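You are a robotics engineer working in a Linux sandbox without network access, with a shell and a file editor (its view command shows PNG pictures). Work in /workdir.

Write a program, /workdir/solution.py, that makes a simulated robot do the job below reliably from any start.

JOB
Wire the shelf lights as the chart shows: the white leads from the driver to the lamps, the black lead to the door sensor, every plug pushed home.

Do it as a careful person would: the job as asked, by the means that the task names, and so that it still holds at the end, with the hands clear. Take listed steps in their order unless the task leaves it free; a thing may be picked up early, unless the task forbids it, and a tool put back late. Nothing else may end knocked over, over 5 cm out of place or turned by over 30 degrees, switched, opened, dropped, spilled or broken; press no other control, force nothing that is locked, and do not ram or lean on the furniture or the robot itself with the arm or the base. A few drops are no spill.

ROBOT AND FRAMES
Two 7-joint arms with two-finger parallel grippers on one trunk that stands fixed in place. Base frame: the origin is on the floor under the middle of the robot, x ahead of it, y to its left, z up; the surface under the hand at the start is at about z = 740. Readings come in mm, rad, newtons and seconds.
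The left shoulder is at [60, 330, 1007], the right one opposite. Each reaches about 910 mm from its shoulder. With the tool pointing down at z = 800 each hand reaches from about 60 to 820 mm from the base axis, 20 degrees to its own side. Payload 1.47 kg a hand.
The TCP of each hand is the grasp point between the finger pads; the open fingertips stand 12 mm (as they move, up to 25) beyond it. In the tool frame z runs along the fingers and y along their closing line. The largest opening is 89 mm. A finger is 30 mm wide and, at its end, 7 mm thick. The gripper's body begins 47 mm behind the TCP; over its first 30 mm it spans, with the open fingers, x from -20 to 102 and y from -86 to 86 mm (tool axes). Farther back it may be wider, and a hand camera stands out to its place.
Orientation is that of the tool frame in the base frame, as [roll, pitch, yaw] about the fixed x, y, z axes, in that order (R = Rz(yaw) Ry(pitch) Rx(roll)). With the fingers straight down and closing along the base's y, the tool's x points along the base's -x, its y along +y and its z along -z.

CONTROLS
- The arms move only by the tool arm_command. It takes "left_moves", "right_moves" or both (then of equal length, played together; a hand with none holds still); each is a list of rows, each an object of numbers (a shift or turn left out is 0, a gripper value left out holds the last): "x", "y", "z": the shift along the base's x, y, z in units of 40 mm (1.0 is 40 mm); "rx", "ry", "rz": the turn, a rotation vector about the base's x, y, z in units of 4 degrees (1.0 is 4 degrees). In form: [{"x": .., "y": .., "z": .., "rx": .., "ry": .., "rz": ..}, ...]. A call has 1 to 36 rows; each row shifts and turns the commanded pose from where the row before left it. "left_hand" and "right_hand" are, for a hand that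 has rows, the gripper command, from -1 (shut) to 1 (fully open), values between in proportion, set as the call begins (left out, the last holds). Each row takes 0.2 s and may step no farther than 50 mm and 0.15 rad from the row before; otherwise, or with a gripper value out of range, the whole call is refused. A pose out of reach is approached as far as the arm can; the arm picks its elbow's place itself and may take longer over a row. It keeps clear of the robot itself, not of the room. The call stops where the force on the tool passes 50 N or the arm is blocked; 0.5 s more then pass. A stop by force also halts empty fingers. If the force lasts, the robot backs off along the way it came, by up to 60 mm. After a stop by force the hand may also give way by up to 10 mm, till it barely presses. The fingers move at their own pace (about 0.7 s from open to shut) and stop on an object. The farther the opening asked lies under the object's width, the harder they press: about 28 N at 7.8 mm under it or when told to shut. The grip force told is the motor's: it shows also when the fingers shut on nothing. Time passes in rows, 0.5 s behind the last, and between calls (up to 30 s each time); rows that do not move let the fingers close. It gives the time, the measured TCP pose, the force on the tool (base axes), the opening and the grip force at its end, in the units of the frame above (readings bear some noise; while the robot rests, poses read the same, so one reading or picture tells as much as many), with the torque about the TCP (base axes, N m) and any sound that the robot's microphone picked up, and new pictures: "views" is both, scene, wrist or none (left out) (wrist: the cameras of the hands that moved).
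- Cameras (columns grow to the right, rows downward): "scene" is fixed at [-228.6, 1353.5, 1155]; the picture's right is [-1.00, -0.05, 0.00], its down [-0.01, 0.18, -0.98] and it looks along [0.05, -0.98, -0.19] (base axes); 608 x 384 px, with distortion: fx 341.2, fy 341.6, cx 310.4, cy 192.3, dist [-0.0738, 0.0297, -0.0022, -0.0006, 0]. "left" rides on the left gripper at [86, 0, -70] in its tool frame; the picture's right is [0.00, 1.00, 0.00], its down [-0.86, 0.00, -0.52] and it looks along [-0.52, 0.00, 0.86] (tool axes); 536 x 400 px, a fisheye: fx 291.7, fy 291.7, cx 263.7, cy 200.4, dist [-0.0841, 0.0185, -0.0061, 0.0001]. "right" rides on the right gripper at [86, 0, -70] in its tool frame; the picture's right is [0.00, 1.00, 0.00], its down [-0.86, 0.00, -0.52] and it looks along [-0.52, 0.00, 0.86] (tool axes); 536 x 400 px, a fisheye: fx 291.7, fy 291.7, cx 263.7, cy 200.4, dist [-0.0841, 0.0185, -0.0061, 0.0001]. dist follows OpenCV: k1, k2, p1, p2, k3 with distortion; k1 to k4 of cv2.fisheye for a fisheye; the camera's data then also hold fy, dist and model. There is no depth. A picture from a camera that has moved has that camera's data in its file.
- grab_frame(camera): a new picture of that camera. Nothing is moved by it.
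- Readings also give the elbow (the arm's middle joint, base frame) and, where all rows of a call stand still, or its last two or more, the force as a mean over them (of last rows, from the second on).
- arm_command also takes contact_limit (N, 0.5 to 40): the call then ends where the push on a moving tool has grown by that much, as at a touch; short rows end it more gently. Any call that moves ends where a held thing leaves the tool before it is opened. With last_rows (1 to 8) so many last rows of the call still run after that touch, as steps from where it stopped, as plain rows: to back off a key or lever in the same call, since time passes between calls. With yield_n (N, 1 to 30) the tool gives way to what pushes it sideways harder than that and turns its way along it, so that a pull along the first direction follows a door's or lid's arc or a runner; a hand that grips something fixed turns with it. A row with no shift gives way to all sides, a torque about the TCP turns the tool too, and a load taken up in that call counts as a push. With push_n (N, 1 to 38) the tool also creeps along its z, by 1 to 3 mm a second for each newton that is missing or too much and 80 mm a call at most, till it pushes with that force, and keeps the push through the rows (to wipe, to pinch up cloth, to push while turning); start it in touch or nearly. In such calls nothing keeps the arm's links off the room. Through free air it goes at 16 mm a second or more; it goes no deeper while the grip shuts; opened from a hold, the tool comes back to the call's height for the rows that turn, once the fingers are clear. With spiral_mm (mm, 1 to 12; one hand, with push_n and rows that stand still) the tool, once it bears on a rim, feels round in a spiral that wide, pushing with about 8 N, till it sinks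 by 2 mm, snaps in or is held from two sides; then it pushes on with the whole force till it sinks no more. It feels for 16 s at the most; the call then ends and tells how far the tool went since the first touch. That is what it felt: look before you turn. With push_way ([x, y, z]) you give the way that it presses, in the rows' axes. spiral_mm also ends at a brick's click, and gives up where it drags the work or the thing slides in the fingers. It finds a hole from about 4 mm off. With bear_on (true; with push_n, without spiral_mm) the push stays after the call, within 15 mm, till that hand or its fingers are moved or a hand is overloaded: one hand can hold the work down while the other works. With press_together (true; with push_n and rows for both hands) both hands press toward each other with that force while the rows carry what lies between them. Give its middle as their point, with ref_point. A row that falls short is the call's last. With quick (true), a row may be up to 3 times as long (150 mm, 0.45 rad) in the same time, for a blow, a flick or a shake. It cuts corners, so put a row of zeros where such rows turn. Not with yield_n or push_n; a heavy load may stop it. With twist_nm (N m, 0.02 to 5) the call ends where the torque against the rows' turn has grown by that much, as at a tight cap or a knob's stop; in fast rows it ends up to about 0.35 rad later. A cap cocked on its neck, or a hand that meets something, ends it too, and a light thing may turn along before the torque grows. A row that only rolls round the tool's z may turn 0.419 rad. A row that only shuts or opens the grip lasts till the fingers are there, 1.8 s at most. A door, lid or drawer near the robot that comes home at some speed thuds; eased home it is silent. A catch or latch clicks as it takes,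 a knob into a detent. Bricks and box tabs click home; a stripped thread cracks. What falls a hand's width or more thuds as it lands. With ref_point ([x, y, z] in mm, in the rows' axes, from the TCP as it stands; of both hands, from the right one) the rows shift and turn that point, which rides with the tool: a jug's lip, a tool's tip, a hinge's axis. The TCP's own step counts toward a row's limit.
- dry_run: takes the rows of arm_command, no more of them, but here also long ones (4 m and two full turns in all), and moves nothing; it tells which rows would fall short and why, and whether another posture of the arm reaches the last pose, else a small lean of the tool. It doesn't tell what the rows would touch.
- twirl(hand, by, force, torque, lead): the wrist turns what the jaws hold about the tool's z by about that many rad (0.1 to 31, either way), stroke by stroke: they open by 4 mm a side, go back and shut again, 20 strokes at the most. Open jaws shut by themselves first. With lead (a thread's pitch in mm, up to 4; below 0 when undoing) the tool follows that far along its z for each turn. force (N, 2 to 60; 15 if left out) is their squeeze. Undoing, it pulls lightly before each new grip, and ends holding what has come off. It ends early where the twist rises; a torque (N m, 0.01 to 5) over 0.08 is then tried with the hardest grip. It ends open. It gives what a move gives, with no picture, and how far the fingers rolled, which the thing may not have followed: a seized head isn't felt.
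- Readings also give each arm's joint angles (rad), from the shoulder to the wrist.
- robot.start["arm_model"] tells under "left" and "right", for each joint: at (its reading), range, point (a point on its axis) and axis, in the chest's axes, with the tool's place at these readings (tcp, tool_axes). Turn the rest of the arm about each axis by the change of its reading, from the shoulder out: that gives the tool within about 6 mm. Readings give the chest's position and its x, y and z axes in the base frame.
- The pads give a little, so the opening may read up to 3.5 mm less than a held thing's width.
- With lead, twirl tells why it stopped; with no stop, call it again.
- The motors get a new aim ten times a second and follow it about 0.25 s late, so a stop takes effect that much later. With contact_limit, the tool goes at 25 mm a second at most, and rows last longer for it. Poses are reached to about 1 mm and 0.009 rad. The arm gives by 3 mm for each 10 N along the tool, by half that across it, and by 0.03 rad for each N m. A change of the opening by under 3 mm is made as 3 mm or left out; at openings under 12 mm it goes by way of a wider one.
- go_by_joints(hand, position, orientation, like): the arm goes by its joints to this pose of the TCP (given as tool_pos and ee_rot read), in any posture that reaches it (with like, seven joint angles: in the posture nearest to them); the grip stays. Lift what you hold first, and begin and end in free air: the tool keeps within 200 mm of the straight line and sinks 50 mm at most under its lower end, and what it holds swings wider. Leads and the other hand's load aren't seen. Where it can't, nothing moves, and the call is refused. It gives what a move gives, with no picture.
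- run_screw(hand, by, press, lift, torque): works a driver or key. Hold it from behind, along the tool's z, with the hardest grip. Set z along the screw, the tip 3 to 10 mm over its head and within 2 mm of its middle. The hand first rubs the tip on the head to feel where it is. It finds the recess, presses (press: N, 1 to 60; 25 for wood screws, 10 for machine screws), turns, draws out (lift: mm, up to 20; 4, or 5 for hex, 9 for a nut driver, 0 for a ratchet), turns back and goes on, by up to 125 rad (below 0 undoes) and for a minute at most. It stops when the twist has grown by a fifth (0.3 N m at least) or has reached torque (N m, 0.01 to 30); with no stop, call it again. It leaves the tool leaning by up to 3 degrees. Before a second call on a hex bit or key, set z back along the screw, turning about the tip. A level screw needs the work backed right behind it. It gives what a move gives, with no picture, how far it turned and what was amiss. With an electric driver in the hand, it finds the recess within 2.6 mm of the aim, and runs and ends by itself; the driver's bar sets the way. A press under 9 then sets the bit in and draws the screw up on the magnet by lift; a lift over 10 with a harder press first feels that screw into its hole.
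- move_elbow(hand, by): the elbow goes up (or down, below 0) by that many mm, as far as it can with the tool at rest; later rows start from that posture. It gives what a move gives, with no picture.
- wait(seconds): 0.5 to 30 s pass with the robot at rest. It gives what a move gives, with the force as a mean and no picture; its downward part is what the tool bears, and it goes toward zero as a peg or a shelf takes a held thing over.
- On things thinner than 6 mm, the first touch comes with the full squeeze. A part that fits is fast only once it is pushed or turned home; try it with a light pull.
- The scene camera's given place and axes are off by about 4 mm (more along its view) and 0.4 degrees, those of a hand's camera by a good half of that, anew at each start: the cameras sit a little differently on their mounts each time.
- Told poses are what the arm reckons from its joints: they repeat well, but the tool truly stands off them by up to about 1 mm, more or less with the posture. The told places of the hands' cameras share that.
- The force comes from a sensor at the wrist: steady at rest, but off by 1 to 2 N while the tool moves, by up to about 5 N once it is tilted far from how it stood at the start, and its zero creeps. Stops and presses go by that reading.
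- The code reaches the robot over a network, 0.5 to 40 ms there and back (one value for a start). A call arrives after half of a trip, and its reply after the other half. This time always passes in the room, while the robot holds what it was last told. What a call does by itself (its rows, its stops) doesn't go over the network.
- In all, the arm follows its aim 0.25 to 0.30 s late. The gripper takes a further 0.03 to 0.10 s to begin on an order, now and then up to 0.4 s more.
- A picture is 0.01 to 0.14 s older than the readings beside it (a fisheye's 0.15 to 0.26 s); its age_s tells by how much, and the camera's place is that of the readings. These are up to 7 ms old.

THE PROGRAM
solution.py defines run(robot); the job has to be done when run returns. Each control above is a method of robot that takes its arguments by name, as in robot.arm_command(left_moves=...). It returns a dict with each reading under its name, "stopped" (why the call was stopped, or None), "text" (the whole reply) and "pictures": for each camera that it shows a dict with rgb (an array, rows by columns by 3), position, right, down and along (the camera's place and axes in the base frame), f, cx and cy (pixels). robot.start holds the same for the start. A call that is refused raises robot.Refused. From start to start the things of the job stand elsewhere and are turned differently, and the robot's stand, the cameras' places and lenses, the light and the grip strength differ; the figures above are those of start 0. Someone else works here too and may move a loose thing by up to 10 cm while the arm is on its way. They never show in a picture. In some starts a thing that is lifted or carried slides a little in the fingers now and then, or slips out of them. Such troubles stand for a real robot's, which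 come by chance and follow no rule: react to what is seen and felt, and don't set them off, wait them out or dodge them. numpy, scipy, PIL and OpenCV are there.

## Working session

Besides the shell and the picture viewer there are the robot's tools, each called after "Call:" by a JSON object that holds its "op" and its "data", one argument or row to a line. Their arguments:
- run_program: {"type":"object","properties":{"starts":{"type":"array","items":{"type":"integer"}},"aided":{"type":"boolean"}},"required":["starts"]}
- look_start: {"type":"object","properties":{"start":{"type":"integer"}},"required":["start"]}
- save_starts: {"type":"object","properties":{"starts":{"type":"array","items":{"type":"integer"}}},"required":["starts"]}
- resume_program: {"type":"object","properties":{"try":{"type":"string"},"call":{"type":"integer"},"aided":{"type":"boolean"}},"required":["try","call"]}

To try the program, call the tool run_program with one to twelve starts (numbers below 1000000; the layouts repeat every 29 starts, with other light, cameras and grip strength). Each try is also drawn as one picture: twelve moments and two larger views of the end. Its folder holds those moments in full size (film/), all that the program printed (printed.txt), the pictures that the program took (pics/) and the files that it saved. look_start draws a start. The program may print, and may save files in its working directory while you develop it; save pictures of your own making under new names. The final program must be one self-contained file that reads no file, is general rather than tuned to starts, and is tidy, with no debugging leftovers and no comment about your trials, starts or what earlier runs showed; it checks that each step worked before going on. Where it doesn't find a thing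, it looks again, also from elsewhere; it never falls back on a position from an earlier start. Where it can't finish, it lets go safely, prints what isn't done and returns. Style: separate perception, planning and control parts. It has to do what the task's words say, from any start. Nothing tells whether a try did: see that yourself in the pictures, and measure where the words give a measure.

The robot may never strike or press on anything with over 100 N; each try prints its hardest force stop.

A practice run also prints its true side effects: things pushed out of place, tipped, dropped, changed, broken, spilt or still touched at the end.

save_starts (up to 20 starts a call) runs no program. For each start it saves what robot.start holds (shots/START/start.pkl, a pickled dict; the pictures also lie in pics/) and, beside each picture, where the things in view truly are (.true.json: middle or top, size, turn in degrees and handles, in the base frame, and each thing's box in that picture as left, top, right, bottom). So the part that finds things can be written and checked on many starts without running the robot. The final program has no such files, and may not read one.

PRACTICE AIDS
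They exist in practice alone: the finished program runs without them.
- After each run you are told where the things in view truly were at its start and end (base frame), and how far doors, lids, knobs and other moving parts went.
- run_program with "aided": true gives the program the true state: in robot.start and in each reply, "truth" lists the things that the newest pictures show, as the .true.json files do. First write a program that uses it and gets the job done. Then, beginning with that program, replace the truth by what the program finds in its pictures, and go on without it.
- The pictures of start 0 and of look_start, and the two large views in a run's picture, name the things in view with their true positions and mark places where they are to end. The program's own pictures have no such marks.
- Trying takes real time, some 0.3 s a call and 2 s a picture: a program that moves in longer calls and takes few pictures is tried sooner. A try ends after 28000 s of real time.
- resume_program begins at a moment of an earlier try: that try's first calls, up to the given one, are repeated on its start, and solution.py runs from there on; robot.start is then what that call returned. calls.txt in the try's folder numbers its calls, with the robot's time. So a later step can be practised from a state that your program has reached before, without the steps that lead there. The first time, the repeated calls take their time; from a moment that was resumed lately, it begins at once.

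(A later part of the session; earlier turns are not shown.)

```bash
cd /workdir && cat src/p2_board* src/p3_types*
```

```text
# =============================================================================
# Perception: lettering, the strip with its sockets, the chart
# =============================================================================

def letter_shape(ink):
    """Ink cropped to its bounds and brought to one size, and its width over its height."""
    blobs, _ = ndimage.label(ink > 0.5)
    sizes = np.bincount(blobs.ravel())[1:]
    rows, columns = np.nonzero(np.append(False, sizes > min(0.35 * sizes.max(), 0.1 * sizes.sum() + 60))[blobs])
    ink = ink[rows.min():rows.max() + 1, columns.min():columns.max() + 1].astype(np.float32)
    shape = blur(cv2.resize(ink, (32, 24), interpolation=cv2.INTER_AREA), 1.3)
    shape -= shape.mean()
    return shape / (np.linalg.norm(shape) + 1e-9), ink.shape[1] / ink.shape[0]


def likeness(ink, word):
    """How well the ink (0 to 1 per pixel) reads as this word; 1 at best."""
    if (ink > 0.5).sum() < 10:
        return 0.0
    page = np.zeros((120, 80 * len(word) + 40), np.uint8)
    cv2.putText(page, word, (20, 90), cv2.FONT_HERSHEY_SIMPLEX, 3.0, 1, 13)
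    if word == "1":
        cv2.line(page, (35, 90), (70, 90), 1, 13)
    (seen, seen_aspect), (drawn, drawn_aspect) = letter_shape(ink), letter_shape(page)
    return float((seen * drawn).sum() - 0.5 * abs(np.log(seen_aspect / drawn_aspect)))


def ink_of(patch):
    """What stands out from a plain patch, dark or light, scaled from 0 to 1."""
    contrast = np.abs(patch - np.median(patch[[0, 1, 2, -3, -2, -1]]))
    return np.clip(contrast / (np.percentile(contrast, 97) + 1e-6), 0, 1)


@dataclass
class Board:
    """The strip that carries the driver, the lamps and the sensor."""
    middle: np.ndarray          # on the table, under the middle of the sockets' face
    heading: float              # the way the plugs go in
    sockets: dict = field(default_factory=dict)

    @property
    def inward(self):
        return direction(self.heading)

    @property
    def leftward(self):
        return direction(self.heading + np.pi / 2)

    def point(self, before, left, rise=0.0):
        return self.middle - before * self.inward + left * self.leftward + rise * UP

    def before(self, point):
        return (self.middle - point) @ self.inward

    def left_of(self, point):
        return (point - self.middle) @ self.leftward


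def find_strip(views):
    """The teal strip, roughly, by its front edge; None if it does not show."""
    points = grid((300, -800, TABLE_Z), (2, 0, 0), (0, 2, 0), 230, 800)
    teal = np.zeros(points.shape[:2], bool)
    for view in views:
        rgb, inside = view.warp(points)
        red, green, blue = np.moveaxis(blur(rgb, 1), -1, 0)
        teal |= inside & (np.minimum(green, blue) - red > 0.15 * green + 5)
    teal = ndimage.binary_opening(teal, np.ones((3, 7)))
    x, y, _ = points[teal.argmax(0), np.arange(teal.shape[1])][teal.any(0)].T
    if len(x) < 250:
        return None

    def off_line(slope):
        return np.abs(x - slope * y - np.median(x - slope * y))

    slope = max(np.arange(-0.4, 0.4, 0.005), key=lambda s: (off_line(s) < 4).sum())
    on_edge, near_edge = off_line(slope) < 4, off_line(slope) < 25
    if on_edge.sum() < 150:
        return None
    slope, offset = np.polyfit(y[on_edge], x[on_edge], 1)
    middle = (y[near_edge].min() + y[near_edge].max()) / 2
    return Board(np.array([offset + slope * middle, middle, TABLE_Z]), -np.arctan(slope))


def socket_sightings(view, board):
    """The sockets in a view from the front: (position, likeness of its label to each name)."""
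    step = 0.25
    corner = board.point(0, board.left_of(view.position) + 215, SOCKET_RISE + 36)
    points = grid(corner, -step * UP, -step * board.leftward, 224, 1720)
    grey = view.warp(points)[0].mean(2)
    radius = np.hypot(*np.mgrid[-24:25, -24:25]) * step
    looks = (radius > 3.1, radius > 2.1, (radius > 2.0) & (radius < 3.0))
    match = np.max([cv2.matchTemplate(grey, blur(look.astype(np.float32), 2), cv2.TM_CCOEFF_NORMED)
                    for look in looks], 0)
    match = np.pad(match, 24)
    match[:104], match[:, :100], match[:, -100:] = 0, 0, 0
    sightings = []
    for row, column in np.argwhere((match > 0.6) & (match == ndimage.maximum_filter(match, 201))):
        middle = row - int(LABEL_RISE / step)
        label = ink_of(grey[middle - 28:middle + 29, column - 90:column + 91]
                       - grey[middle + 30:middle + 42, column - 90:column + 91].mean(0))
        position = view.at_height(points[row, column], TABLE_Z + SOCKET_RISE - HOLE_SAG)
        sightings.append((position, {name: likeness(label, name) for name in PORTS + LOADS}))
    return sightings


def find_sockets(views, strip):
    """The board with all its named sockets, or None if one of them does not show."""
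    seen = {name: [] for name in PORTS + LOADS}
    for view in views:
        for position, reading in socket_sightings(view, strip):
            name = max(reading, key=reading.get)
            if reading[name] > 0.3 and abs(strip.before(position)) < 15:
                aside = (position - view.position) @ strip.leftward
                seen[name].append((position, reading[name] / (1 + (aside / 80) ** 2) ** 2))
    if not all(seen.values()):
        return None
    places = {}
    for name, sightings in seen.items():
        best = max(sightings, key=lambda s: s[1])[0]
        positions, weights = zip(*(s for s in sightings if np.linalg.norm(s[0] - best) < 8))
        places[name] = np.average(positions, 0, weights)
    x, y, _ = np.array(list(places.values())).T
    slope, offset = np.polyfit(y, x, 1)
    if np.abs(x - slope * y - offset).max() > 5 or np.diff(np.sort(y)).min() < 30:
        return None
    middle = (y.min() + y.max()) / 2
    board = Board(np.array([offset + slope * middle, middle, TABLE_Z]), -np.arctan(slope))
    board.sockets = {name: board.point(0, board.left_of(p), SOCKET_RISE) for name, p in places.items()}
    return board


def chart_layout(scale):
    """The chart's two columns of four grey boxes: their image, and each box's window in it."""
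    boxes = [(left, top, left + width, top + 0.73) for left, width in ((0.2, 1.46), (5.74, 2.23))
             for top in np.arange(4) + 0.25]
    windows = [np.s_[top:bottom, left:right] for left, top, right, bottom in np.rint(np.multiply(boxes, scale)).astype(int)]
    image = np.zeros((round(4.25 * scale), round(8.15 * scale)), np.float32)
    for window in windows:
        image[window] = 1
    return image, windows


def chart_boxes(view, board):
    """The ink in each box of the leaning chart, column by column; None if no chart shows."""
    slope_up = board.inward * np.cos(0.95) + UP * np.sin(0.95)
    corner = board.point(-245, board.left_of(view.position) + 480, 133) + 170 * slope_up
    grey = view.warp(grid(corner, -2 * slope_up, -2 * board.leftward, 210, 480))[0].mean(2).clip(1, None)
    paper = cv2.morphologyEx(blur(grey, 1), cv2.MORPH_CLOSE, np.ones((29, 29), np.uint8))
    shaded = np.clip(np.log(paper / grey), 0.05, 0.35)
    layout, _ = chart_layout(27)
    size = layout.shape[::-1]
    tries = []
    for turn, scale in itertools.product(range(-9, 10, 3), (0.88, 0.94, 1.0, 1.06, 1.12)):
        to_picture = np.vstack([cv2.getRotationMatrix2D((240, 105), turn, scale), [0, 0, 1]])
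        upright = cv2.warpPerspective(shaded, to_picture, shaded.shape[::-1], flags=cv2.WARP_INVERSE_MAP)
        _, match, _, (x, y) = cv2.minMaxLoc(cv2.matchTemplate(upright, layout, cv2.TM_CCOEFF_NORMED))
        tries.append((match, to_picture @ [[1, 0, x], [0, 1, y], [0, 0, 1]]))
    to_picture = max(tries, key=lambda t: t[0])[1].astype(np.float32)
    try:
        _, to_picture[:2] = cv2.findTransformECC(layout, shaded, to_picture[:2].copy(), cv2.MOTION_AFFINE)
        match, to_picture = cv2.findTransformECC(layout, shaded, to_picture, cv2.MOTION_HOMOGRAPHY)
    except cv2.error:
        return None
    if match < 0.7:
        return None
    fine, windows = chart_layout(4 * 27)
    cells = grid((-0.375, -0.375), (0, 0.25), (0.25, 0), *fine.shape)
    column, row = np.moveaxis(cv2.perspectiveTransform(cells, to_picture)[..., None], -2, 0)
    grey = blur(view.warp(corner - 2 * row * slope_up - 2 * column * board.leftward)[0].mean(2), 1)
    insides = [grey[window][12:-12, 7:-7] for window in windows]
    levels = [np.percentile(inside, [2, 75]) for inside in insides]
    return [np.clip((fill - inside) / (fill - dark + 1e-6), 0, 1) for inside, (dark, fill) in zip(insides, levels)]


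def last_letter(ink):
    return ink[:, int(0.775 * ink.shape[1]):]


def read_chart(views, board):
    """{driver port: load} as the chart shows it; None if it can't be read for sure."""
    words = [PORTS] * 4 + [[name[-1] for name in LOADS]] * 4
    scores = []
    for inks in filter(None, (chart_boxes(view, board) for view in views)):
        inks = inks[:4] + [last_letter(ink) for ink in inks[4:]]
        scores.append([[likeness(ink, word) for word in choice] for ink, choice in zip(inks, words)])
    if not scores:
        return None
    columns = []
    for names, score in zip((PORTS, LOADS), np.split(np.mean(scores, 0), 2)):
        totals = sorted((score[range(4), order].sum(), order) for order in itertools.permutations(range(4)))
        (second, _), (best, order) = totals[-2:]
        if best < 1.5 or best - second < 0.25:
            return None
        columns.append([names[k] for k in order])
    return dict(zip(*columns))


# =============================================================================
# Perception: the leads
# =============================================================================

@dataclass
class Plug:
    front: np.ndarray           # middle of the body's front face
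    heading: float
    socket: str = None          # the socket that its pin is in

    @classmethod
    def lying(cls, grip, heading):
        return cls(at_z(grip, TABLE_Z + PLUG_RADIUS) + GRIP_BACK * direction(heading), wrap(heading))

    def back(self, distance):
        return self.front - distance * direction(self.heading)

    @property
    def grip(self):
        return self.back(GRIP_BACK)

    @property
    def tail(self):
        return self.back(BODY_LENGTH + RELIEF_LENGTH)


@dataclass(eq=False)
class Lead:
    colour: str
    plugs: list
    cord: np.ndarray            # evenly spaced points from the first plug's tail to the second's
    seen: bool = True           # or only foreseen
    doubt: float = 0.0          # over 1 where the pictures don't show it plainly

    def cord_from(self, end):
        return self.cord[::-1] if end else self.cord

    def bows_left(self, end):
        """Whether the cord bows from this end to the left, as from the right end of a U."""
        x, y, _ = np.diff(self.cord_from(end)[::3], axis=0).T
        return wrap(np.diff(np.arctan2(y, x))).sum() < 0

    def plug_spheres(self, end):
        """Rows (x, y, z, radius) that fill a plug."""
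        plug = self.plugs[end]
        body = [(*plug.back(d), PLUG_RADIUS) for d in (3, 10, 17, 23)]
        return np.array(body + [(*plug.back(d), 3.0) for d in (2 - PIN_LENGTH[self.colour], -4, 30, 35)])

    def spheres_beyond(self, end, first):
        """Rows that fill the lead from a cord point, counted from one end, on to the other end."""
        return np.vstack([np.insert(self.cord_from(end)[first:], 3, CORD_RADIUS, 1), self.plug_spheres(1 - end)])

    def spheres(self):
        return np.vstack([self.plug_spheres(0), self.spheres_beyond(0, 0)])
```

```bash
cd /workdir && cat src/p4_leads*
```

```text
def colour_maps(view, points, step):
    """Per grid point: how much it stands out as white and as black (0 to 1), and if wood is round it."""
    rgb, inside = view.warp(points)
    rgb = blur(rgb, 0.6 / step).clip(0, 255)
    ground = cv2.medianBlur(rgb.astype(np.uint8), int(22 / step) * 2 + 1) + np.float32(5)
    wood = inside & (ground[..., 0] > 1.12 * ground[..., 2])
    usual_red, _, usual_blue = np.median(ground[wood], 0) if wood.any() else (255, 255, 255)
    wood &= ground[..., 0] > 0.4 * usual_red
    red, _, blue = np.moveaxis((rgb + 5) / ground, -1, 0)
    lighter = (rgb[..., 2] + 5) / np.maximum(ground[..., 2], 0.85 * usual_blue) - 1.08
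    greyer = np.log(blue / red) + 0.6 * np.maximum(1 - red, 0) - 0.08
    glare = cv2.dilate(np.clip((rgb[..., 2] / usual_blue - 1.25) / 0.25, 0, 1), np.ones((int(3 / step),) * 2))
    window = np.ones((int(9 / step),) * 2)
    maps = {colour: np.clip(contrast / np.maximum(least, 0.9 * cv2.dilate(blur(contrast, 1 / step), window)), 0, 1)
            for colour, contrast, least in (("white", lighter, 0.45), ("black", greyer * wood * (1 - glare), 0.24))}
    return maps, inside, wood


class Space:
    """How white and how black the space before the board looks, as several views agree on it."""
    ROWS, COLUMNS, LEVELS, LEVEL_STEP = 400, 1200, 14, 4.0

    def __init__(self, views, board):
        self.board = board
        self.origin = board.point(-15, self.COLUMNS / 2, CORD_RADIUS)
        self.steps = np.array([-board.inward, -board.leftward, self.LEVEL_STEP * UP])
        points = grid(self.origin, self.steps[0], self.steps[1], self.ROWS, self.COLUMNS)
        total = np.zeros((self.LEVELS, self.ROWS, self.COLUMNS, 3), np.float32)
        self.bench = np.zeros((self.ROWS, self.COLUMNS), bool)
        for view in views:
            maps, inside, wood = colour_maps(view, points, 1.0)
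            self.bench |= wood
            sharpness = (300 / np.linalg.norm(points - view.position, axis=-1)) ** 3
            weight = sharpness * (inside & ~view.behind_fingers(points))
            layers = np.dstack([np.log(maps["white"] + 0.1) * weight,
                                np.log(maps["black"] + 0.1) * weight, weight]).astype(np.float32)
            row, column, height = self.cell(view.position)
            for level in range(self.LEVELS):
                scale = 1 - level / height
                shrink = np.array([[scale, 0, column * (1 - scale)], [0, scale, row * (1 - scale)]])
                total[level] += cv2.warpAffine(layers, shrink, (self.COLUMNS, self.ROWS))
        agreed = np.exp((total[..., :2] + 0.01 * np.log(0.3)) / (total[..., 2:] + 0.01)) - 0.1
        self.looks = {"white": agreed[..., 0].copy(), "black": agreed[..., 1].copy()}

    def cell(self, points):
        """(row, column, level) of points."""
        return (points - self.origin) @ np.linalg.inv(self.steps)

    def sample(self, colour, points):
        row, column, level = np.moveaxis(self.cell(points), -1, 0)
        return ndimage.map_coordinates(self.looks[colour], [level, row, column], order=1, mode="nearest")


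def plug_pattern():
    """Places (ahead of the body's front, aside) with weights: plus on a plug, minus round it."""
    patches = [((-25.5, -0.5), (0.5, 2.5), 0.2), ((-48, -27), (0.5, 1.5), 0.3),
               ((-25.5, -21.5), (4.5, 5.5), 0.3), ((-20.5, -5.5), (3.5, 5.5), 0.3), ((-4.5, -0.5), (3.5, 5.5), 0.2),
               ((-25.5, -0.5), (7.5, 10.5), -0.6), ((0.5, 4.5), (3.5, 5.5), -0.2), ((-30.5, -26.5), (4.5, 6.5), -0.3),
               ((17, 26), (0.5, 2.5), -0.15)]
    pattern = []
    for (rear, front), (inner, outer), weight in patches:
        places = list(itertools.product(np.arange(rear, front + 0.1), np.arange(inner, outer + 0.1), (-1, 1)))
        pattern += [(ahead, sign * aside, weight / len(places)) for ahead, aside, sign in places]
    return np.array(pattern).T


def pattern_points(front, heading, pattern):
    return (front + pattern[0][:, None] * direction(heading)
            + pattern[1][:, None] * direction(heading + np.pi / 2))


def fit_plug(sample, guess, pattern):
    """The plug near a guess that best fits what sample(points) tells, and how well."""
    def plug(change):
        heading = guess.heading + change[2] / 20
        grip = guess.grip + [change[0], change[1], 0]
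        return Plug(grip + GRIP_BACK * direction(heading), wrap(heading))

    def misfit(change):
        tried = plug(change)
        return -sample(pattern_points(tried.front, tried.heading, pattern)) @ pattern[2]

    fit = minimize(misfit, np.zeros(3), method="Nelder-Mead",
                   options={"initial_simplex": np.vstack([np.zeros(3), 1.5 * np.eye(3)]), "xatol": 0.05})
    return plug(fit.x), -fit.fun


def loose_plugs(space, colour):
    """What looks like plugs lying on the table or on cords: (plug, likeness), the likeliest first."""
    pattern = plug_pattern()
    headings, levels = np.radians(np.arange(-180, 180, 10)), (1, 4, 7)
    looks = [cv2.resize(space.looks[colour][level], None, fx=0.5, fy=0.5, interpolation=cv2.INTER_AREA)
             for level in levels]
    scores = []
    for heading in headings:
        around = pattern_points(space.origin + GRIP_BACK * direction(heading), heading, pattern)
        rows, columns, _ = np.rint(space.cell(around) / 2).astype(int).T + 24
        kernel = np.zeros((49, 49), np.float32)
        np.add.at(kernel, (rows, columns), pattern[2])
        scores.append([cv2.filter2D(look, -1, kernel, borderType=cv2.BORDER_CONSTANT) for look in looks])
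    score, turn = np.max(scores, 0) * space.bench[::2, ::2], np.argmax(scores, 0)
    score[:, :int(space.cell(space.board.point(8, 0))[0] / 2)] = 0
    found = []
    for k, row, column in np.argwhere((score > 0.33) & (score == ndimage.maximum_filter(score, (1, 5, 5)))):
        heading = headings[turn[k, row, column]]
        grip = space.origin + [2 * row + 0.5, 2 * column + 0.5, levels[k]] @ space.steps
        if k == 0 or space.board.before(grip) > 45:
            plug, likeness = fit_plug(functools.partial(space.sample, colour),
                                      Plug(grip + GRIP_BACK * direction(heading), heading), pattern)
            found.append((plug, likeness - 0.12 * (k > 0)))
    distinct = []
    for plug, likeness in sorted(found, key=lambda f: -f[1]):
        if all(np.linalg.norm((plug.back(13) - other.back(d))[:2]) > 10 for other, _ in distinct for d in range(0, 45, 11)):
            distinct.append((plug, likeness))
    return distinct


def find_plug_near(view, guess, colour):
    """The plug that a close view shows about where one is expected, and how plainly."""
    step, corner = 0.5, guess.grip - [60, 60, 0]
    looks = colour_maps(view, grid(corner, (step, 0, 0), (0, step, 0), 241, 241), step)[0][colour]

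    def sample(points):
        return ndimage.map_coordinates(looks, (points - corner).T[:2] / step, order=1)

    pattern = plug_pattern()
    return max((fit_plug(sample, Plug(guess.back(d), guess.heading), pattern) for d in (-4, 0, 4)),
               key=lambda fit: fit[1])


def socket_filling(space, name, colour):
    """How much it looks as if a plug of this colour stood out of a socket, from 0 to 1."""
    board = space.board
    points = grid(board.sockets[name] - 21 * board.inward - 2 * board.leftward, -board.inward, board.leftward, 20, 5)
    return space.sample(colour, points).mean()


def bend_cost(turn):
    """Cords bow gently; a kink is rare."""
    return 2.5 * np.log1p((turn / 0.42) ** 2)


def most_promising(states, costs):
    """Which of the ways (x, y, z, heading) to follow on: cheap ones, but not all alike."""
    def kinds(chosen, sizes):
        return np.floor(states[chosen] / sizes).astype(int) @ 1024 ** np.arange(4)

    chosen = np.argsort(costs)[:20 * TRACE_WIDTH]
    chosen = chosen[np.sort(np.unique(kinds(chosen, (2, 2, 4, 0.15)), return_index=True)[1])]
    groups = kinds(chosen, (12, 12, 24, 0.6))
    order = np.argsort(groups, kind="stable")
    rank = np.arange(len(order)) - np.searchsorted(groups[order], groups[order])
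    return chosen[order][np.argsort(costs[chosen[order]] + 0.3 * rank)[:TRACE_WIDTH]]


def cord_halves(space, colour, plug):
    """Ways the cord may run from a plug to its middle: (paths, last headings, costs)."""
    turns = np.array([0.0, 0.07, 0.15, 0.25, 0.4, 0.7, 1.3])
    turns, climbs = (a.ravel() for a in np.meshgrid(np.append(turns, -turns[1:]), [0, -1.5, 1.5, -3.5, 3.5]))
    shape_cost = bend_cost(turns) + 0.05 * np.abs(climbs)
    stride = CORD_LENGTH / 2 / TRACE_STEPS
    level = np.sqrt(stride ** 2 - climbs ** 2)
    looks, limits = space.looks[colour], np.array(space.looks[colour].shape)[[1, 2, 0]] - 1
    floor = TABLE_Z + CORD_RADIUS
    paths = plug.tail + np.arange(-2, 3)[:, None, None] * direction(plug.heading + np.pi / 2)
    headings, costs = np.full(len(paths), plug.heading + np.pi), np.zeros(len(paths))
    for count in range(TRACE_STEPS):
        aims = headings[:, None] + turns
        steps = np.stack(np.broadcast_arrays(level * np.cos(aims), level * np.sin(aims), climbs), -1)
        ends = paths[:, -1, None] + steps
        likely_top = floor + 2 + (plug.tail[2] - floor) * np.exp(-(count * stride / (1.6 * DROOP_LENGTH)) ** 2)
        totals = (costs[:, None] + shape_cost + 0.02 * np.maximum(ends[..., 2] - likely_top, 0)
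                  + 2 * np.maximum(floor - 1 - ends[..., 2], 0))
        cells = np.rint(space.cell(np.stack([ends - steps / 2, ends]))).astype(int).clip(0, limits)
        missing = (1 - looks[cells[..., 2], cells[..., 0], cells[..., 1]]).sum(0)
        ends, aims, totals = ends.reshape(-1, 3), aims.ravel(), (totals + missing).ravel()
        kept = most_promising(np.column_stack([ends, wrap(aims)]), totals + 4 * missing.ravel())
        paths = np.concatenate([paths[kept // len(turns)], ends[kept, None]], 1)
        headings, costs = aims[kept], totals[kept]
    return paths, headings, costs


def join_halves(first, second):
    """The best whole cord out of the ways from two plugs, and its cost."""
    (paths_a, headings_a, costs_a), (paths_b, headings_b, costs_b) = first, second
    gap = paths_b[None, :, -1] - paths_a[:, None, -1]
    along = gap[..., 0] * np.cos(headings_a)[:, None] + gap[..., 1] * np.sin(headings_a)[:, None]
    aside = np.sqrt(np.maximum((gap ** 2).sum(-1) - along ** 2, 0))
    turn = wrap(headings_a[:, None] + np.pi - headings_b)
    costs = costs_a[:, None] + costs_b + 0.4 * np.maximum(np.abs(along) - 5, 0) + 0.4 * aside + bend_cost(turn)
    a, b = np.unravel_index(costs.argmin(), costs.shape)
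    return np.vstack([paths_a[a], paths_b[b, ::-1]]), costs[a, b]


def pairings(items, count):
    """All ways to take so many pairs out of the items."""
    if count == 0:
        yield []
        return
    for first, second in itertools.combinations(range(len(items)), 2):
        for rest in pairings(items[first + 1:second] + items[second + 1:], count - 1):
            yield [(items[first], items[second])] + rest


def novelty(plugs, earlier):
    """A cost for a pair of plugs that lies unlike any lead that was there before."""
    if not earlier:
        return 6 * abs(wrap(plugs[0].heading - plugs[1].heading))
    return min(sum(0.12 * min(np.linalg.norm(plug.grip - old.grip), 60) for plug, old in zip(pair, lead.plugs))
               for lead in earlier for pair in (plugs, plugs[::-1]))


def find_leads(space, colour, count, earlier):
    """The leads of a colour, or None if they can't all be made out."""
    board = space.board
    seated = [(Plug(place, board.heading, name), min(2.0, 5 * socket_filling(space, name, colour)))
              for name, place in board.sockets.items() if colour_for(name) == colour]
    found = sorted((f for f in seated + loose_plugs(space, colour) if f[1] > 0.42), key=lambda f: -f[1])[:2 * count + 2]
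    halves = [cord_halves(space, colour, plug) for plug, _ in found]
    leads, costs = {}, {}
    for a, b in itertools.combinations(range(len(found)), 2):
        plugs = [found[a][0], found[b][0]]
        cord, cost = join_halves(halves[a], halves[b])
        doubt = max(cost / 45 * (count > 1), 0.5 / min(found[a][1], found[b][1]))
        leads[a, b] = Lead(colour, plugs, cord, doubt=doubt)
        costs[a, b] = min(cost, 90) + novelty(plugs, earlier) - 150 * (found[a][1] + found[b][1])
    best = min(pairings(list(range(len(found))), count), key=lambda pairs: sum(map(costs.get, pairs)), default=None)
    return best and [leads[pair] for pair in best]
```

```bash
cd /workdir && cat src/p5_plan*
```

```text
# =============================================================================
# Planning
# =============================================================================

@dataclass
class Step:
    """One end of a lead is taken, at its plug or at its cord, and brought somewhere."""
    lead: Lead
    end: int
    target: Plug                # where that end's plug is to be
    cord_point: int = None      # where the cord is taken, if the plug can't be

    @property
    def plug(self):
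        return self.lead.plugs[self.end]

    def hold(self):
        """Where the fingers close, and the heading that they close across."""
        if self.cord_point is None:
            return self.plug.grip, self.plug.heading
        ahead, place, behind = self.lead.cord_from(self.end)[self.cord_point + np.array([-2, 0, 2])]
        return place, np.arctan((ahead - behind)[1] / ((ahead - behind)[0] + 1e-9))

    def way(self):
        """Where the fingers close, and where they open again."""
        place = self.hold()[0]
        return place, place + self.target.grip - self.plug.grip

    def hand(self):
        return min(SIDES, key=lambda side: stretch(side, self.way()))


def stretch(side, points):
    return max(np.linalg.norm(point[:2] - SHOULDER[side]) for point in points)


def hindrance(place, heading, spheres, doubt):
    """The cost of what lies where the fingers come down, its place known to within doubt.

    They may land on a flat cord. A raised one needs more room than a plug does: the
    knuckles are wider, and a plug lifted under it hooks it.
    """
    offset = spheres[:, :3] - place
    raised = np.clip((spheres[:, 2] - TABLE_Z - 10) / 20, 0, 1)
    along = np.abs(offset @ direction(heading)) - FINGER_WIDTH / 2 - 18 * raised
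    across = np.abs(offset @ direction(heading + np.pi / 2)) - PICK_OPENING / 2 - FINGER_THICKNESS - 6 * raised
    gaps = np.hypot(along.clip(0), across.clip(0)) + np.maximum(along, across).clip(None, 0) - spheres[:, 3]
    flat = spheres[:, 2] + spheres[:, 3] < TABLE_Z + 12.5
    return float((np.where(flat, 1.0, BLOCKED) * expit((1 - gaps) / doubt)).max())


def expected_lead(colour, plugs):
    """A lead whose cord bows between these plugs as a springy cord does."""
    t = np.linspace(0, 1, 60)[:, None]
    a, b = (plug.tail for plug in plugs)
    short, long = 0.0, CORD_LENGTH
    for _ in range(8):
        handle = (short + long) / 2
        c, d = (plug.tail - handle * direction(plug.heading) for plug in plugs)
        curve = (1 - t) ** 3 * a + 3 * t * (1 - t) ** 2 * c + 3 * t * t * (1 - t) * d + t ** 3 * b
        run = np.append(0, np.linalg.norm(np.diff(curve, axis=0), axis=1).cumsum())
        short, long = (handle, long) if run[-1] < CORD_LENGTH else (short, handle)
    marks = np.linspace(0, run[-1], 2 * TRACE_STEPS + 2)
    floor = TABLE_Z + CORD_RADIUS
    sag = np.exp(-(marks / DROOP_LENGTH) ** 2)
    cord = [np.interp(marks, run, curve[:, 0]), np.interp(marks, run, curve[:, 1]),
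            floor + (a[2] - floor) * sag + (b[2] - floor) * sag[::-1]]
    return Lead(colour, plugs, np.transpose(cord), seen=False)


def trailing(plug, leader):
    """How a loose plug lies once its lead's other plug has been brought to a new place."""
    away = at_z(plug.grip - leader.grip, 0)
    grip = plug.grip - away * max(0, 1 - FREE_SPAN / (np.linalg.norm(away) + 1e-9))
    x, y, _ = grip - leader.back(300)
    return Plug.lying(grip, plug.heading + 0.35 * wrap(np.arctan2(y, x) - plug.heading))


def outcome(step):
    """What the lead is expected to look like after a step."""
    other = step.lead.plugs[1 - step.end]
    other = other if other.socket else trailing(other, step.target)
    return expected_lead(step.lead.colour, [other, step.target] if step.end else [step.target, other])


class Planner:
    """Finds the order of work that leaves the fingers the most room; white leads come first."""

    def __init__(self, board, wiring, missed):
        self.board = board
        self.partner = {**wiring, **{load: port for port, load in wiring.items()}}
        self.missed = missed    # places where the fingers have failed to get a hold
        self.finished = {}
        self.plugging = functools.cache(self._plugging)
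        self.crowding = functools.cache(self._crowding)
        self.best_order = functools.cache(self._best_order)

    def seated(self, name):
        return Plug(self.board.sockets[name], self.board.heading, name)

    def effort(self, step):
        """The cost of a step, leaving the other leads aside."""
        (place, heading), way = step.hold(), step.way()
        cost = np.linalg.norm(way[1] - way[0]) / 300 + BLOCKED * (stretch(step.hand(), way) > REACH)
        cost += max(0, np.linalg.norm(step.lead.plugs[1 - step.end].grip - step.target.grip) - FREE_SPAN) / 50
        cost += 3 * sum(np.linalg.norm(place - miss) < 12 for miss in self.missed)
        if step.plug.socket:
            return cost
        turn = wrap(heading - self.board.heading)
        wall_room = self.board.before(place) - FINGER_WIDTH / 2 * abs(np.cos(turn)) - KNUCKLE_SPAN * abs(np.sin(turn))
        cost += BLOCKED * ((wall_room < 0) + (abs(turn) > WIDEST_TURN))
        own = step.lead.spheres_beyond(step.end, (step.cord_point or 0) + 10)
        return cost + hindrance(place, heading, own, 1.5 if step.lead.seen else 7)

    def crossing(self, step, other_end):
        """The cost of bringing a plug over its lead's other end, which ties a loop."""
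        spread = (other_end - step.target.grip) @ self.board.leftward
        return BLOCKED * expit((30 - (spread if step.lead.bows_left(step.end) else -spread)) / 8)

    def _plugging(self, lead, end, name):
        """The step that plugs an end in, its effort, and the lead afterwards."""
        step = Step(lead, end, self.seated(name))
        cost, other = self.effort(step), lead.plugs[1 - end]
        if other.socket:
            names = frozenset((name, other.socket))
            return step, cost, self.finished.get(names) or self.finished.setdefault(names, outcome(step))
        cost += self.crossing(step, other.grip) + self.crossing(step, self.board.sockets[self.partner[name]])
        return step, cost, outcome(step)

    def _crowding(self, lead, end, other):
        plug = lead.plugs[end]
        return hindrance(plug.grip, plug.heading, other.spheres, 1.5 if lead.seen and other.seen else 7)

    def choices(self, leads):
        taken = {plug.socket for lead in leads for plug in lead.plugs}
        unfinished = [lead for lead in leads if not all(plug.socket for plug in lead.plugs)]
        for lead in [lead for lead in unfinished if lead.colour == "white"] or unfinished:
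            for end, plug in enumerate(lead.plugs):
                other = lead.plugs[1 - end].socket
                for name, partner in self.partner.items():
                    fits = partner == other if other else partner not in taken
                    if fits and not plug.socket and name not in taken and colour_for(name) == lead.colour:
                        yield lead, end, name

    def _best_order(self, leads):
        """The cheapest way to plug in all loose ends: its cost, and (cost, lead's number, step) for each."""
        best = (np.inf, [])
        for lead, end, name in self.choices(leads):
            step, cost, after = self.plugging(lead, end, name)
            cost += sum(self.crowding(lead, end, other) for other in leads if other is not lead)
            if cost < best[0]:
                later, steps = self.best_order(tuple(after if other is lead else other for other in leads))
                if cost + 0.97 * later < best[0]:
                    best = (cost + 0.97 * later, [(cost, leads.index(lead), step)] + steps)
        return best if best[1] else (0.0, [])

    def detour_cost(self, step, leads):
        """The cost of a step that leaves a plug on the table, with all the work after it."""
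        others = np.vstack([lead.spheres for lead in leads if lead is not step.lead])
        cost = self.effort(step) + self.crossing(step, step.lead.plugs[1 - step.end].grip)
        if not step.plug.socket:
            cost += hindrance(*step.hold(), others, 1.5)
        cost += hindrance(step.way()[1], step.target.heading, others, 4)
        after = outcome(step)
        return cost + self.best_order(tuple(after if lead is step.lead else lead for lead in leads))[0]

    def moves_aside(self, lead, end):
        """Steps that lay a plug down elsewhere."""
        other = lead.plugs[1 - end]
        for before, aside in itertools.product((65, 110, 160), range(-140, 141, 35)):
            grip = self.board.point(before, self.board.left_of(lead.plugs[end].grip) + aside)
            if 60 < np.linalg.norm((grip - other.grip)[:2]) < FREE_SPAN:
                yield Step(lead, end, trailing(Plug.lying(grip, self.board.heading), other))

    def drags(self, lead, end, leads):
        """Steps that draw a plug out of a tight place by its cord."""
        plug = lead.plugs[end]
        others = np.vstack([other.spheres for other in leads if other is not lead])
        holds = [Step(lead, end, plug, point) for point in range(3, TRACE_STEPS)]
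        hold = min(holds, key=lambda step: self.effort(step) + hindrance(*step.hold(), others, 3)
                   + 0.08 * step.cord_point + 0.1 * max(0, step.hold()[0][2] - TABLE_Z - 10))
        x, y, _ = hold.hold()[0] - plug.grip
        for turn, length in itertools.product((-1.2, -0.6, 0, 0.6, 1.2), (45, 80)):
            way = np.arctan2(y, x) + turn
            grip = plug.grip + length * direction(way)
            if 45 < self.board.before(grip) < 220:
                heading = plug.heading + 0.4 * wrap(way + np.pi - plug.heading)
                yield Step(lead, end, Plug.lying(grip, heading), hold.cord_point)

    def best_move_aside(self, lead, end, leads, side=None):
        return min(self.moves_aside(lead, end), key=lambda step: self.detour_cost(step, leads)
                   + BLOCKED * (stretch(side or step.hand(), step.way()) > REACH))

    def misplaced(self, leads):
        """{socket: (lead, end)} of the plugs that can't stay where they are."""
        holder = {plug.socket: (lead, end) for lead in leads for end, plug in enumerate(lead.plugs) if plug.socket}
        return {name: (lead, end) for name, (lead, end) in holder.items()
                if lead.plugs[1 - end].socket not in (None, self.partner[name])
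                or holder.get(self.partner[name], (lead,))[0] is not lead}

    def next_step(self, leads, home, detours):
        """What to do now, or None if all is done; home lists the sockets known to be home, oldest first."""
        wrong = self.misplaced(leads)
        if wrong:
            newest = max(wrong, key=lambda name: home.index(name) if name in home else len(home))
            return self.best_move_aside(*wrong[newest], leads)
        cost, order = self.best_order(leads)
        if not order:
            return next((Step(lead, end, plug) for lead in leads for end, plug in enumerate(lead.plugs)
                         if plug.socket not in home), None)
        options = [(cost, order[0][2])]
        for step_cost, number, step in sorted(order, key=lambda entry: -entry[0])[:2]:
            if step_cost > DETOUR:
                lead = leads[number]
                end = min((0, 1), key=lambda e: np.linalg.norm(lead.plugs[e].grip - step.plug.grip))
                for detour in [*self.moves_aside(lead, end), *self.drags(lead, end, leads)]:
                    extra = DETOUR * (1 + 0.15 * detours + (detour.cord_point is not None))
                    options.append((extra + self.detour_cost(detour, leads), detour))
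        return min(options, key=lambda option: option[0])[1]
```

```bash
cd /workdir && cat src/p6_arms* src/p7_job*
```

```text
# =============================================================================
# Control: the arms
# =============================================================================

def hand_axes(heading=0.0, pitch=0.0, camera_ahead=True):
    """Tool axes with the fingers down, closing across the heading, leant forward by pitch."""
    upright = np.diag([1.0, -1.0, -1.0] if camera_ahead else [-1.0, 1.0, -1.0])
    return Rotation.from_euler("yz", [-pitch, heading]).as_matrix() @ upright


def camera_pose(place, axes):
    """The tool pose that brings the hand's camera to this place."""
    return place - axes @ CAMERA_PLACE, axes


def row(shift=(0, 0, 0), turn=(0, 0, 0)):
    values = [*(np.asarray(shift) / 40), *(np.degrees(turn) / 4)]
    return dict(zip(("x", "y", "z", "rx", "ry", "rz"), map(float, values)))


class Arms:
    """Moves in mm and rad, and the latest readings."""

    def __init__(self, robot):
        self.robot = robot
        self.state = robot.start
        self.mount_shift = {side: np.zeros(3) for side in SIDES}
        self.sounds = []

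    def position(self, side):
        return np.array(self.state[side + "_tool_pos"], float)

    def axes(self, side):
        return Rotation.from_euler("xyz", self.state[side + "_ee_rot"]).as_matrix()

    def opening(self, side):
        return self.state[side + "_grip_width"]

    def heard(self, sound, since):
        return any(sound in sounds for sounds in self.sounds[since:])

    def view(self, side):
        return View(self.state["pictures"][side], self.mount_shift[side])

    def views(self, pictures):
        return [View(picture, self.mount_shift[side]) for side, picture in pictures]

    def command(self, rows, openings=None, look=False, **options):
        """Plays rows per hand, in as many calls as it takes; says whether they ran to the end."""
        length = max(map(len, rows.values()))
        for side, opening in (openings or {}).items():
            options[side + "_hand"] = 2 * opening / FULL_OPENING - 1
        for first in range(0, length, 36):
            for side, own in rows.items():
                options[side + "_moves"] = (own + [row()] * (length - len(own)))[first:first + 36]
            if look and first + 36 >= length:
                options["views"] = "wrist"
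            self.state = self.robot.arm_command(**options)
            self.sounds.append(self.state.get("heard") or "")
            if self.state["stopped"]:
                return False
        return True

    def rows_through(self, side, poses, stride):
        rows = []
        position, axes = self.position(side), self.axes(side)
        for next_position, next_axes in poses:
            shift = next_position - position
            turn = Rotation.from_matrix(next_axes @ axes.T).as_rotvec()
            count = int(max(np.linalg.norm(shift) / stride, np.linalg.norm(turn) / 0.14)) + 1
            rows += [row(shift / count, turn / count)] * count
            position, axes = next_position, next_axes
        return rows

    def move(self, routes, openings=None, look=False, stride=45):
        """Takes each hand through its poses (position, axes)."""
        rows = {side: self.rows_through(side, poses, stride) + [row()] * (2 if look else 1)
                for side, poses in routes.items()}
        if not self.command(rows, openings, look):
            raise Trouble(f"a move was stopped: {self.state['stopped']}")
        for side, poses in routes.items():
            if np.linalg.norm(self.position(side) - poses[-1][0]) > 8:
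                raise Trouble(f"the {side} hand fell short")

    def shift(self, side, by, **options):
        self.move({side: [(self.position(side) + by, self.axes(side))]}, **options)

    def feel(self, side, position, axes):
        """Creeps to a pose, slowly at the last, and stops at a touch; says whether it touched."""
        way = position - self.position(side)
        last = way * min(0.9, 14 / (np.linalg.norm(way) + 1e-9))
        rows = self.rows_through(side, [(position - last, axes)], 5) + [row(last / 6)] * 6
        return not self.command({side: rows}, contact_limit=3)

    def push(self, side, way, force, **options):
        self.command({side: [row()] * 3}, push_n=force, push_way=[float(v) for v in way], **options)

    def set_opening(self, side, opening):
        self.command({side: [row()] * 4}, {side: opening})

    def turn_cameras_ahead(self):
        """Rolls both hands by half a turn, the way their last joints allow."""
        rows = {}
        for side, sense in (("left", -1), ("right", 1)):
            way = sense * np.sign(self.state[side + "_joint angles"][6])
            rows[side] = [row(turn=way * np.pi / 8 * UP)] * 8
        self.command(rows)


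# =============================================================================
# Control: looking round
# =============================================================================

def look_from(arms, board, before, lefts, rise, pitch, camera_ahead):
    """Brings both hands' cameras to places over the bench; their pictures."""
    axes = hand_axes(board.heading, np.radians(pitch), camera_ahead)
    arms.move({side: [camera_pose(board.point(before, left, rise), axes)] for side, left in zip(SIDES, lefts)},
              dict.fromkeys(SIDES, FULL_OPENING), look=True)
    return [(side, arms.state["pictures"][side]) for side in SIDES]


def search_strip(arms):
    strip = find_strip([arms.view(side) for side in SIDES])
    for ahead in (380, 480, 280):
        if strip is None:
            arms.move({side: [(np.array([ahead, SHOULDER[side][1] * 0.7, 1100.0]), hand_axes(0, 0.3, False))]
                       for side in SIDES}, look=True)
            strip = find_strip([arms.view(side) for side in SIDES])
    if strip is None:
        raise Trouble("the strip with the driver and the lamps was not found")
    return strip


def survey_board(arms):
    """The board with its sockets, and the wiring that the chart asks for."""
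    strip = search_strip(arms)
    board = wiring = None
    chart_pictures, socket_pictures = [], []
    for nearer, aside in ((0, 0), (20, 45), (-15, -45)):
        if wiring is None:
            chart_pictures = look_from(arms, strip, 40 - nearer, (140 + aside, aside - 140), 340, 25, False)
        if board is None:
            for lefts in ((250 + aside, aside - 20), (30 + aside, aside - 250)):
                socket_pictures += look_from(arms, strip, 130 - nearer / 2, lefts, 155, 28, False)
            for side in SIDES:
                own = [picture for hand, picture in socket_pictures + chart_pictures if hand == side]
                arms.mount_shift[side] = find_mount_shift(own, arms.opening(side))
            board = find_sockets(arms.views(socket_pictures), strip)
        if wiring is None:
            views = arms.views(chart_pictures)
            wiring = next(filter(None, (read_chart(some, strip) for some in (views, views[:1], views[1:]))), None)
    if board is None or wiring is None:
        raise Trouble("the chart could not be read" if board else "not all sockets were found")
    upright = hand_axes(board.heading, 0, False)
    arms.move({side: [(board.point(160, left, 260), upright)] for side, left in zip(SIDES, (200, -200))})
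    arms.turn_cameras_ahead()
    return board, wiring


def survey_leads(arms, board, wiring, earlier):
    """All leads as they lie now; where they don't show plainly, it looks from more places."""
    pictures, leads = [], None
    for before, rise, pitch, wide, narrow in ((90, 340, 12, 280, 90), (170, 270, 25, 360, -20), (40, 300, 0, 200, 130)):
        for lefts in ((wide, -narrow), (narrow, -wide)):
            pictures += look_from(arms, board, before, lefts, rise, pitch, True)
        space = Space(arms.views(pictures), board)
        found = [find_leads(space, colour, sum(colour_for(port) == colour for port in wiring),
                            [lead for lead in earlier if lead.colour == colour]) for colour in PIN_LENGTH]
        if all(found):
            leads = tuple(itertools.chain(*found))
            if max(lead.doubt for lead in leads) < 1:
                break
    if leads is None:
        raise Trouble("not all leads could be made out")
    return leads


# =============================================================================
# Control: handling the plugs
# =============================================================================

class Hand:
    """One hand at work on one end of a lead."""

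    def __init__(self, arms, side, board):
        self.arms, self.side, self.board = arms, side, board
        self.rise = GRIP_RISE   # from what it holds up to the TCP

    @property
    def position(self):
        return self.arms.position(self.side)

    def hover(self, place, heading):
        """Comes to stand over a place, with the other hand out of the way."""
        other, axes = SIDES[self.side == "left"], hand_axes(heading)
        parked = np.array([300.0, 1.5 * SHOULDER[other][1], 1020.0]), hand_axes()
        self.arms.move({self.side: [(at_z(place, TRAVEL_Z), axes), (place + HOVER_RISE * UP, axes)], other: [parked]},
                       {self.side: PICK_OPENING}, look=True)

    def close_on(self, place, heading, width):
        """Lets the fingers down over a thing of this width, and shuts them on it."""
        self.arms.feel(self.side, place + GRIP_RISE * UP, hand_axes(heading))
        self.rise = self.position[2] - place[2]
        if self.rise > GRIP_RISE + 4.5:
            raise NoHold("something is in the fingers' way")
        self.arms.set_opening(self.side, 0)
        if not width - 3.5 < self.arms.opening(self.side) < width + 1:
            raise NoHold(f"the fingers closed to {self.arms.opening(self.side)} mm")

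    def take_plug(self, plug, colour):
        self.hover(plug.grip, plug.heading)
        if plug.socket:
            place = plug.back(GRIP_BACK + 3)
        else:
            near, likeness = find_plug_near(self.arms.view(self.side), plug, colour)
            if likeness < 0.45 or np.linalg.norm(near.grip - plug.grip) > 10:
                raise NoHold("the plug isn't where it was seen")
            plug, place = near, near.grip
        self.close_on(place, plug.heading, 2 * PLUG_RADIUS)

    def take_cord(self, place, heading):
        place = at_z(place, TABLE_Z + PLUG_RADIUS)
        self.hover(place, heading)
        self.close_on(place, heading, 2 * CORD_RADIUS + 0.5)

    def check_hold(self):
        if abs(self.arms.opening(self.side) - 2 * PLUG_RADIUS) > 1.5:
            raise Trouble("the plug has slipped")

    def carry(self, place, heading):
        """Lifts the plug over the other leads and brings it over a place."""
        self.arms.move({self.side: [(at_z(self.position, CARRY_Z), self.arms.axes(self.side))]}, stride=20)
        self.arms.move({self.side: [(at_z(place, CARRY_Z), hand_axes(heading))]}, stride=25)
        self.check_hold()

    def lay_down(self, plug):
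        self.carry(plug.grip, plug.heading)
        self.arms.feel(self.side, plug.grip + (self.rise + 0.5) * UP, hand_axes(plug.heading))

    def drag(self, by):
        """Draws the cord along just over the table."""
        axes = self.arms.axes(self.side)
        self.arms.shift(self.side, 5 * UP)
        self.arms.command({self.side: self.arms.rows_through(self.side, [(self.position + by, axes)], 5)},
                          contact_limit=6)

    def draw_back(self, distance):
        """Backs the plug straight away from the sockets, to this distance before them."""
        by = max(0, distance + GRIP_BACK - self.board.before(self.position))
        self.arms.move({self.side: [(self.position - by * self.board.inward, hand_axes(self.board.heading))]}, stride=6)

    def push_in(self):
        """Pushes the plug whose pin stands at a socket's mouth; says whether it snapped home."""
        inward, start, since = self.board.inward, self.position, len(self.arms.sounds)

        def entered():
            return (self.position - start) @ inward > 3

        self.arms.push(self.side, inward, 8)
        if not entered():
            self.arms.push(self.side, inward, SEATING_PUSH, spiral_mm=5)
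        for force in (SEATING_PUSH, SEATING_PUSH + 5):
            if entered() and not self.arms.heard("snap", since):
                self.arms.push(self.side, inward, force)
        return self.arms.heard("snap", since)

    def plug_in(self, target, colour):
        """Carries the held plug to a socket and pushes it home; says whether that worked."""
        axes, inward, pin = hand_axes(target.heading), self.board.inward, PIN_LENGTH[colour]
        home = target.grip + self.rise * UP
        self.carry(home - (pin + 31) * inward, target.heading)
        self.arms.move({self.side: [(home - (pin + 31) * inward, axes)]}, stride=25)
        for higher in (0, 3):
            self.arms.move({self.side: [(home - (pin + 14) * inward + higher * UP, axes)]}, look=True, stride=12)
            self.check_hold()
            if self.arms.feel(self.side, home + higher * UP, axes) and self.push_in():
                return True
            self.draw_back(pin + 14)
        self.draw_back(pin + 31)
        return False

    def let_go(self):
        self.arms.set_opening(self.side, PICK_OPENING)
        self.arms.move({self.side: [(at_z(self.position, TRAVEL_Z - 30), self.arms.axes(self.side))]})

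    def give_up(self):
        """Leaves whatever is still held on the table, and gets clear."""
        if 1.5 < self.arms.opening(self.side) < PICK_OPENING - 3 and self.position[2] > TABLE_Z + 40:
            with contextlib.suppress(Trouble):
                self.draw_back(60)
                self.arms.feel(self.side, at_z(self.position, TABLE_Z + PLUG_RADIUS + self.rise + 1), self.arms.axes(self.side))
        self.let_go()


# =============================================================================
# The job
# =============================================================================

class Job:
    def __init__(self, arms):
        self.arms = arms
        self.board, self.wiring = survey_board(arms)
        self.leads = ()         # as last seen, or as foreseen after the last step
        self.home = []          # sockets whose plug is known to be home, oldest first
        self.missed = []
        self.detours = 0
        self.quiet_since = 0

    def look(self):
        """Brings the knowledge of the leads up to date."""
        since = len(self.arms.sounds)
        self.leads = survey_leads(self.arms, self.board, self.wiring, self.leads)
        filled = {plug.socket for lead in self.leads for plug in lead.plugs}
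        popped = self.arms.heard("pop", self.quiet_since)
        self.home = [] if popped and filled >= set(self.home) else [name for name in self.home if name in filled]
        self.quiet_since = since

    def carry_out(self, step, hand, planner):
        """Does a step; returns what was done, which may be less than was planned."""
        lead, plug, target = step.lead, step.plug, step.target
        if step.cord_point is not None:
            hand.take_cord(*step.hold())
            hand.drag(at_z(target.grip - plug.grip, 0))
            return step
        hand.take_plug(plug, lead.colour)
        if plug.socket and plug.socket == target.socket:
            self.arms.push(hand.side, self.board.inward, SEATING_PUSH)
            self.home.append(plug.socket)
            return step
        if plug.socket:
            hand.draw_back(PIN_LENGTH[lead.colour] + 31)
        if target.socket:
            if hand.plug_in(target, lead.colour):
                self.home.append(target.socket)
                return step
            step = planner.best_move_aside(lead, step.end, self.leads, hand.side)
        hand.lay_down(step.target)
        return step

    def work(self):
        """Goes on step by step till every plug is home; says whether that came about."""
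        for _ in range(MOST_STEPS):
            self.look()
            planner = Planner(self.board, self.wiring, self.missed)
            step = planner.next_step(self.leads, self.home, self.detours)
            if step is None:
                return True
            hand = Hand(self.arms, step.hand(), self.board)
            try:
                done = self.carry_out(step, hand, planner)
                self.leads = tuple(outcome(done) if lead is done.lead else lead for lead in self.leads)
                self.detours += done.target.socket is None
                hand.let_go()
            except (Trouble, self.arms.robot.Refused) as trouble:
                print(f"Trying again: {trouble}")
                if isinstance(trouble, NoHold):
                    self.missed.append(step.hold()[0])
                hand.give_up()
        return False


def run(robot):
    arms, job = Arms(robot), None
    try:
        job = Job(arms)
        if job.work():
            print("All leads are wired as the chart shows, and every plug is home.")
            return
    except (Trouble, robot.Refused) as trouble:
        print(f"Stopped: {trouble}")
    home = job.home if job else []
    print("Not done: no plug is known to be home in", ", ".join(name for name in PORTS + LOADS if name not in home))
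```

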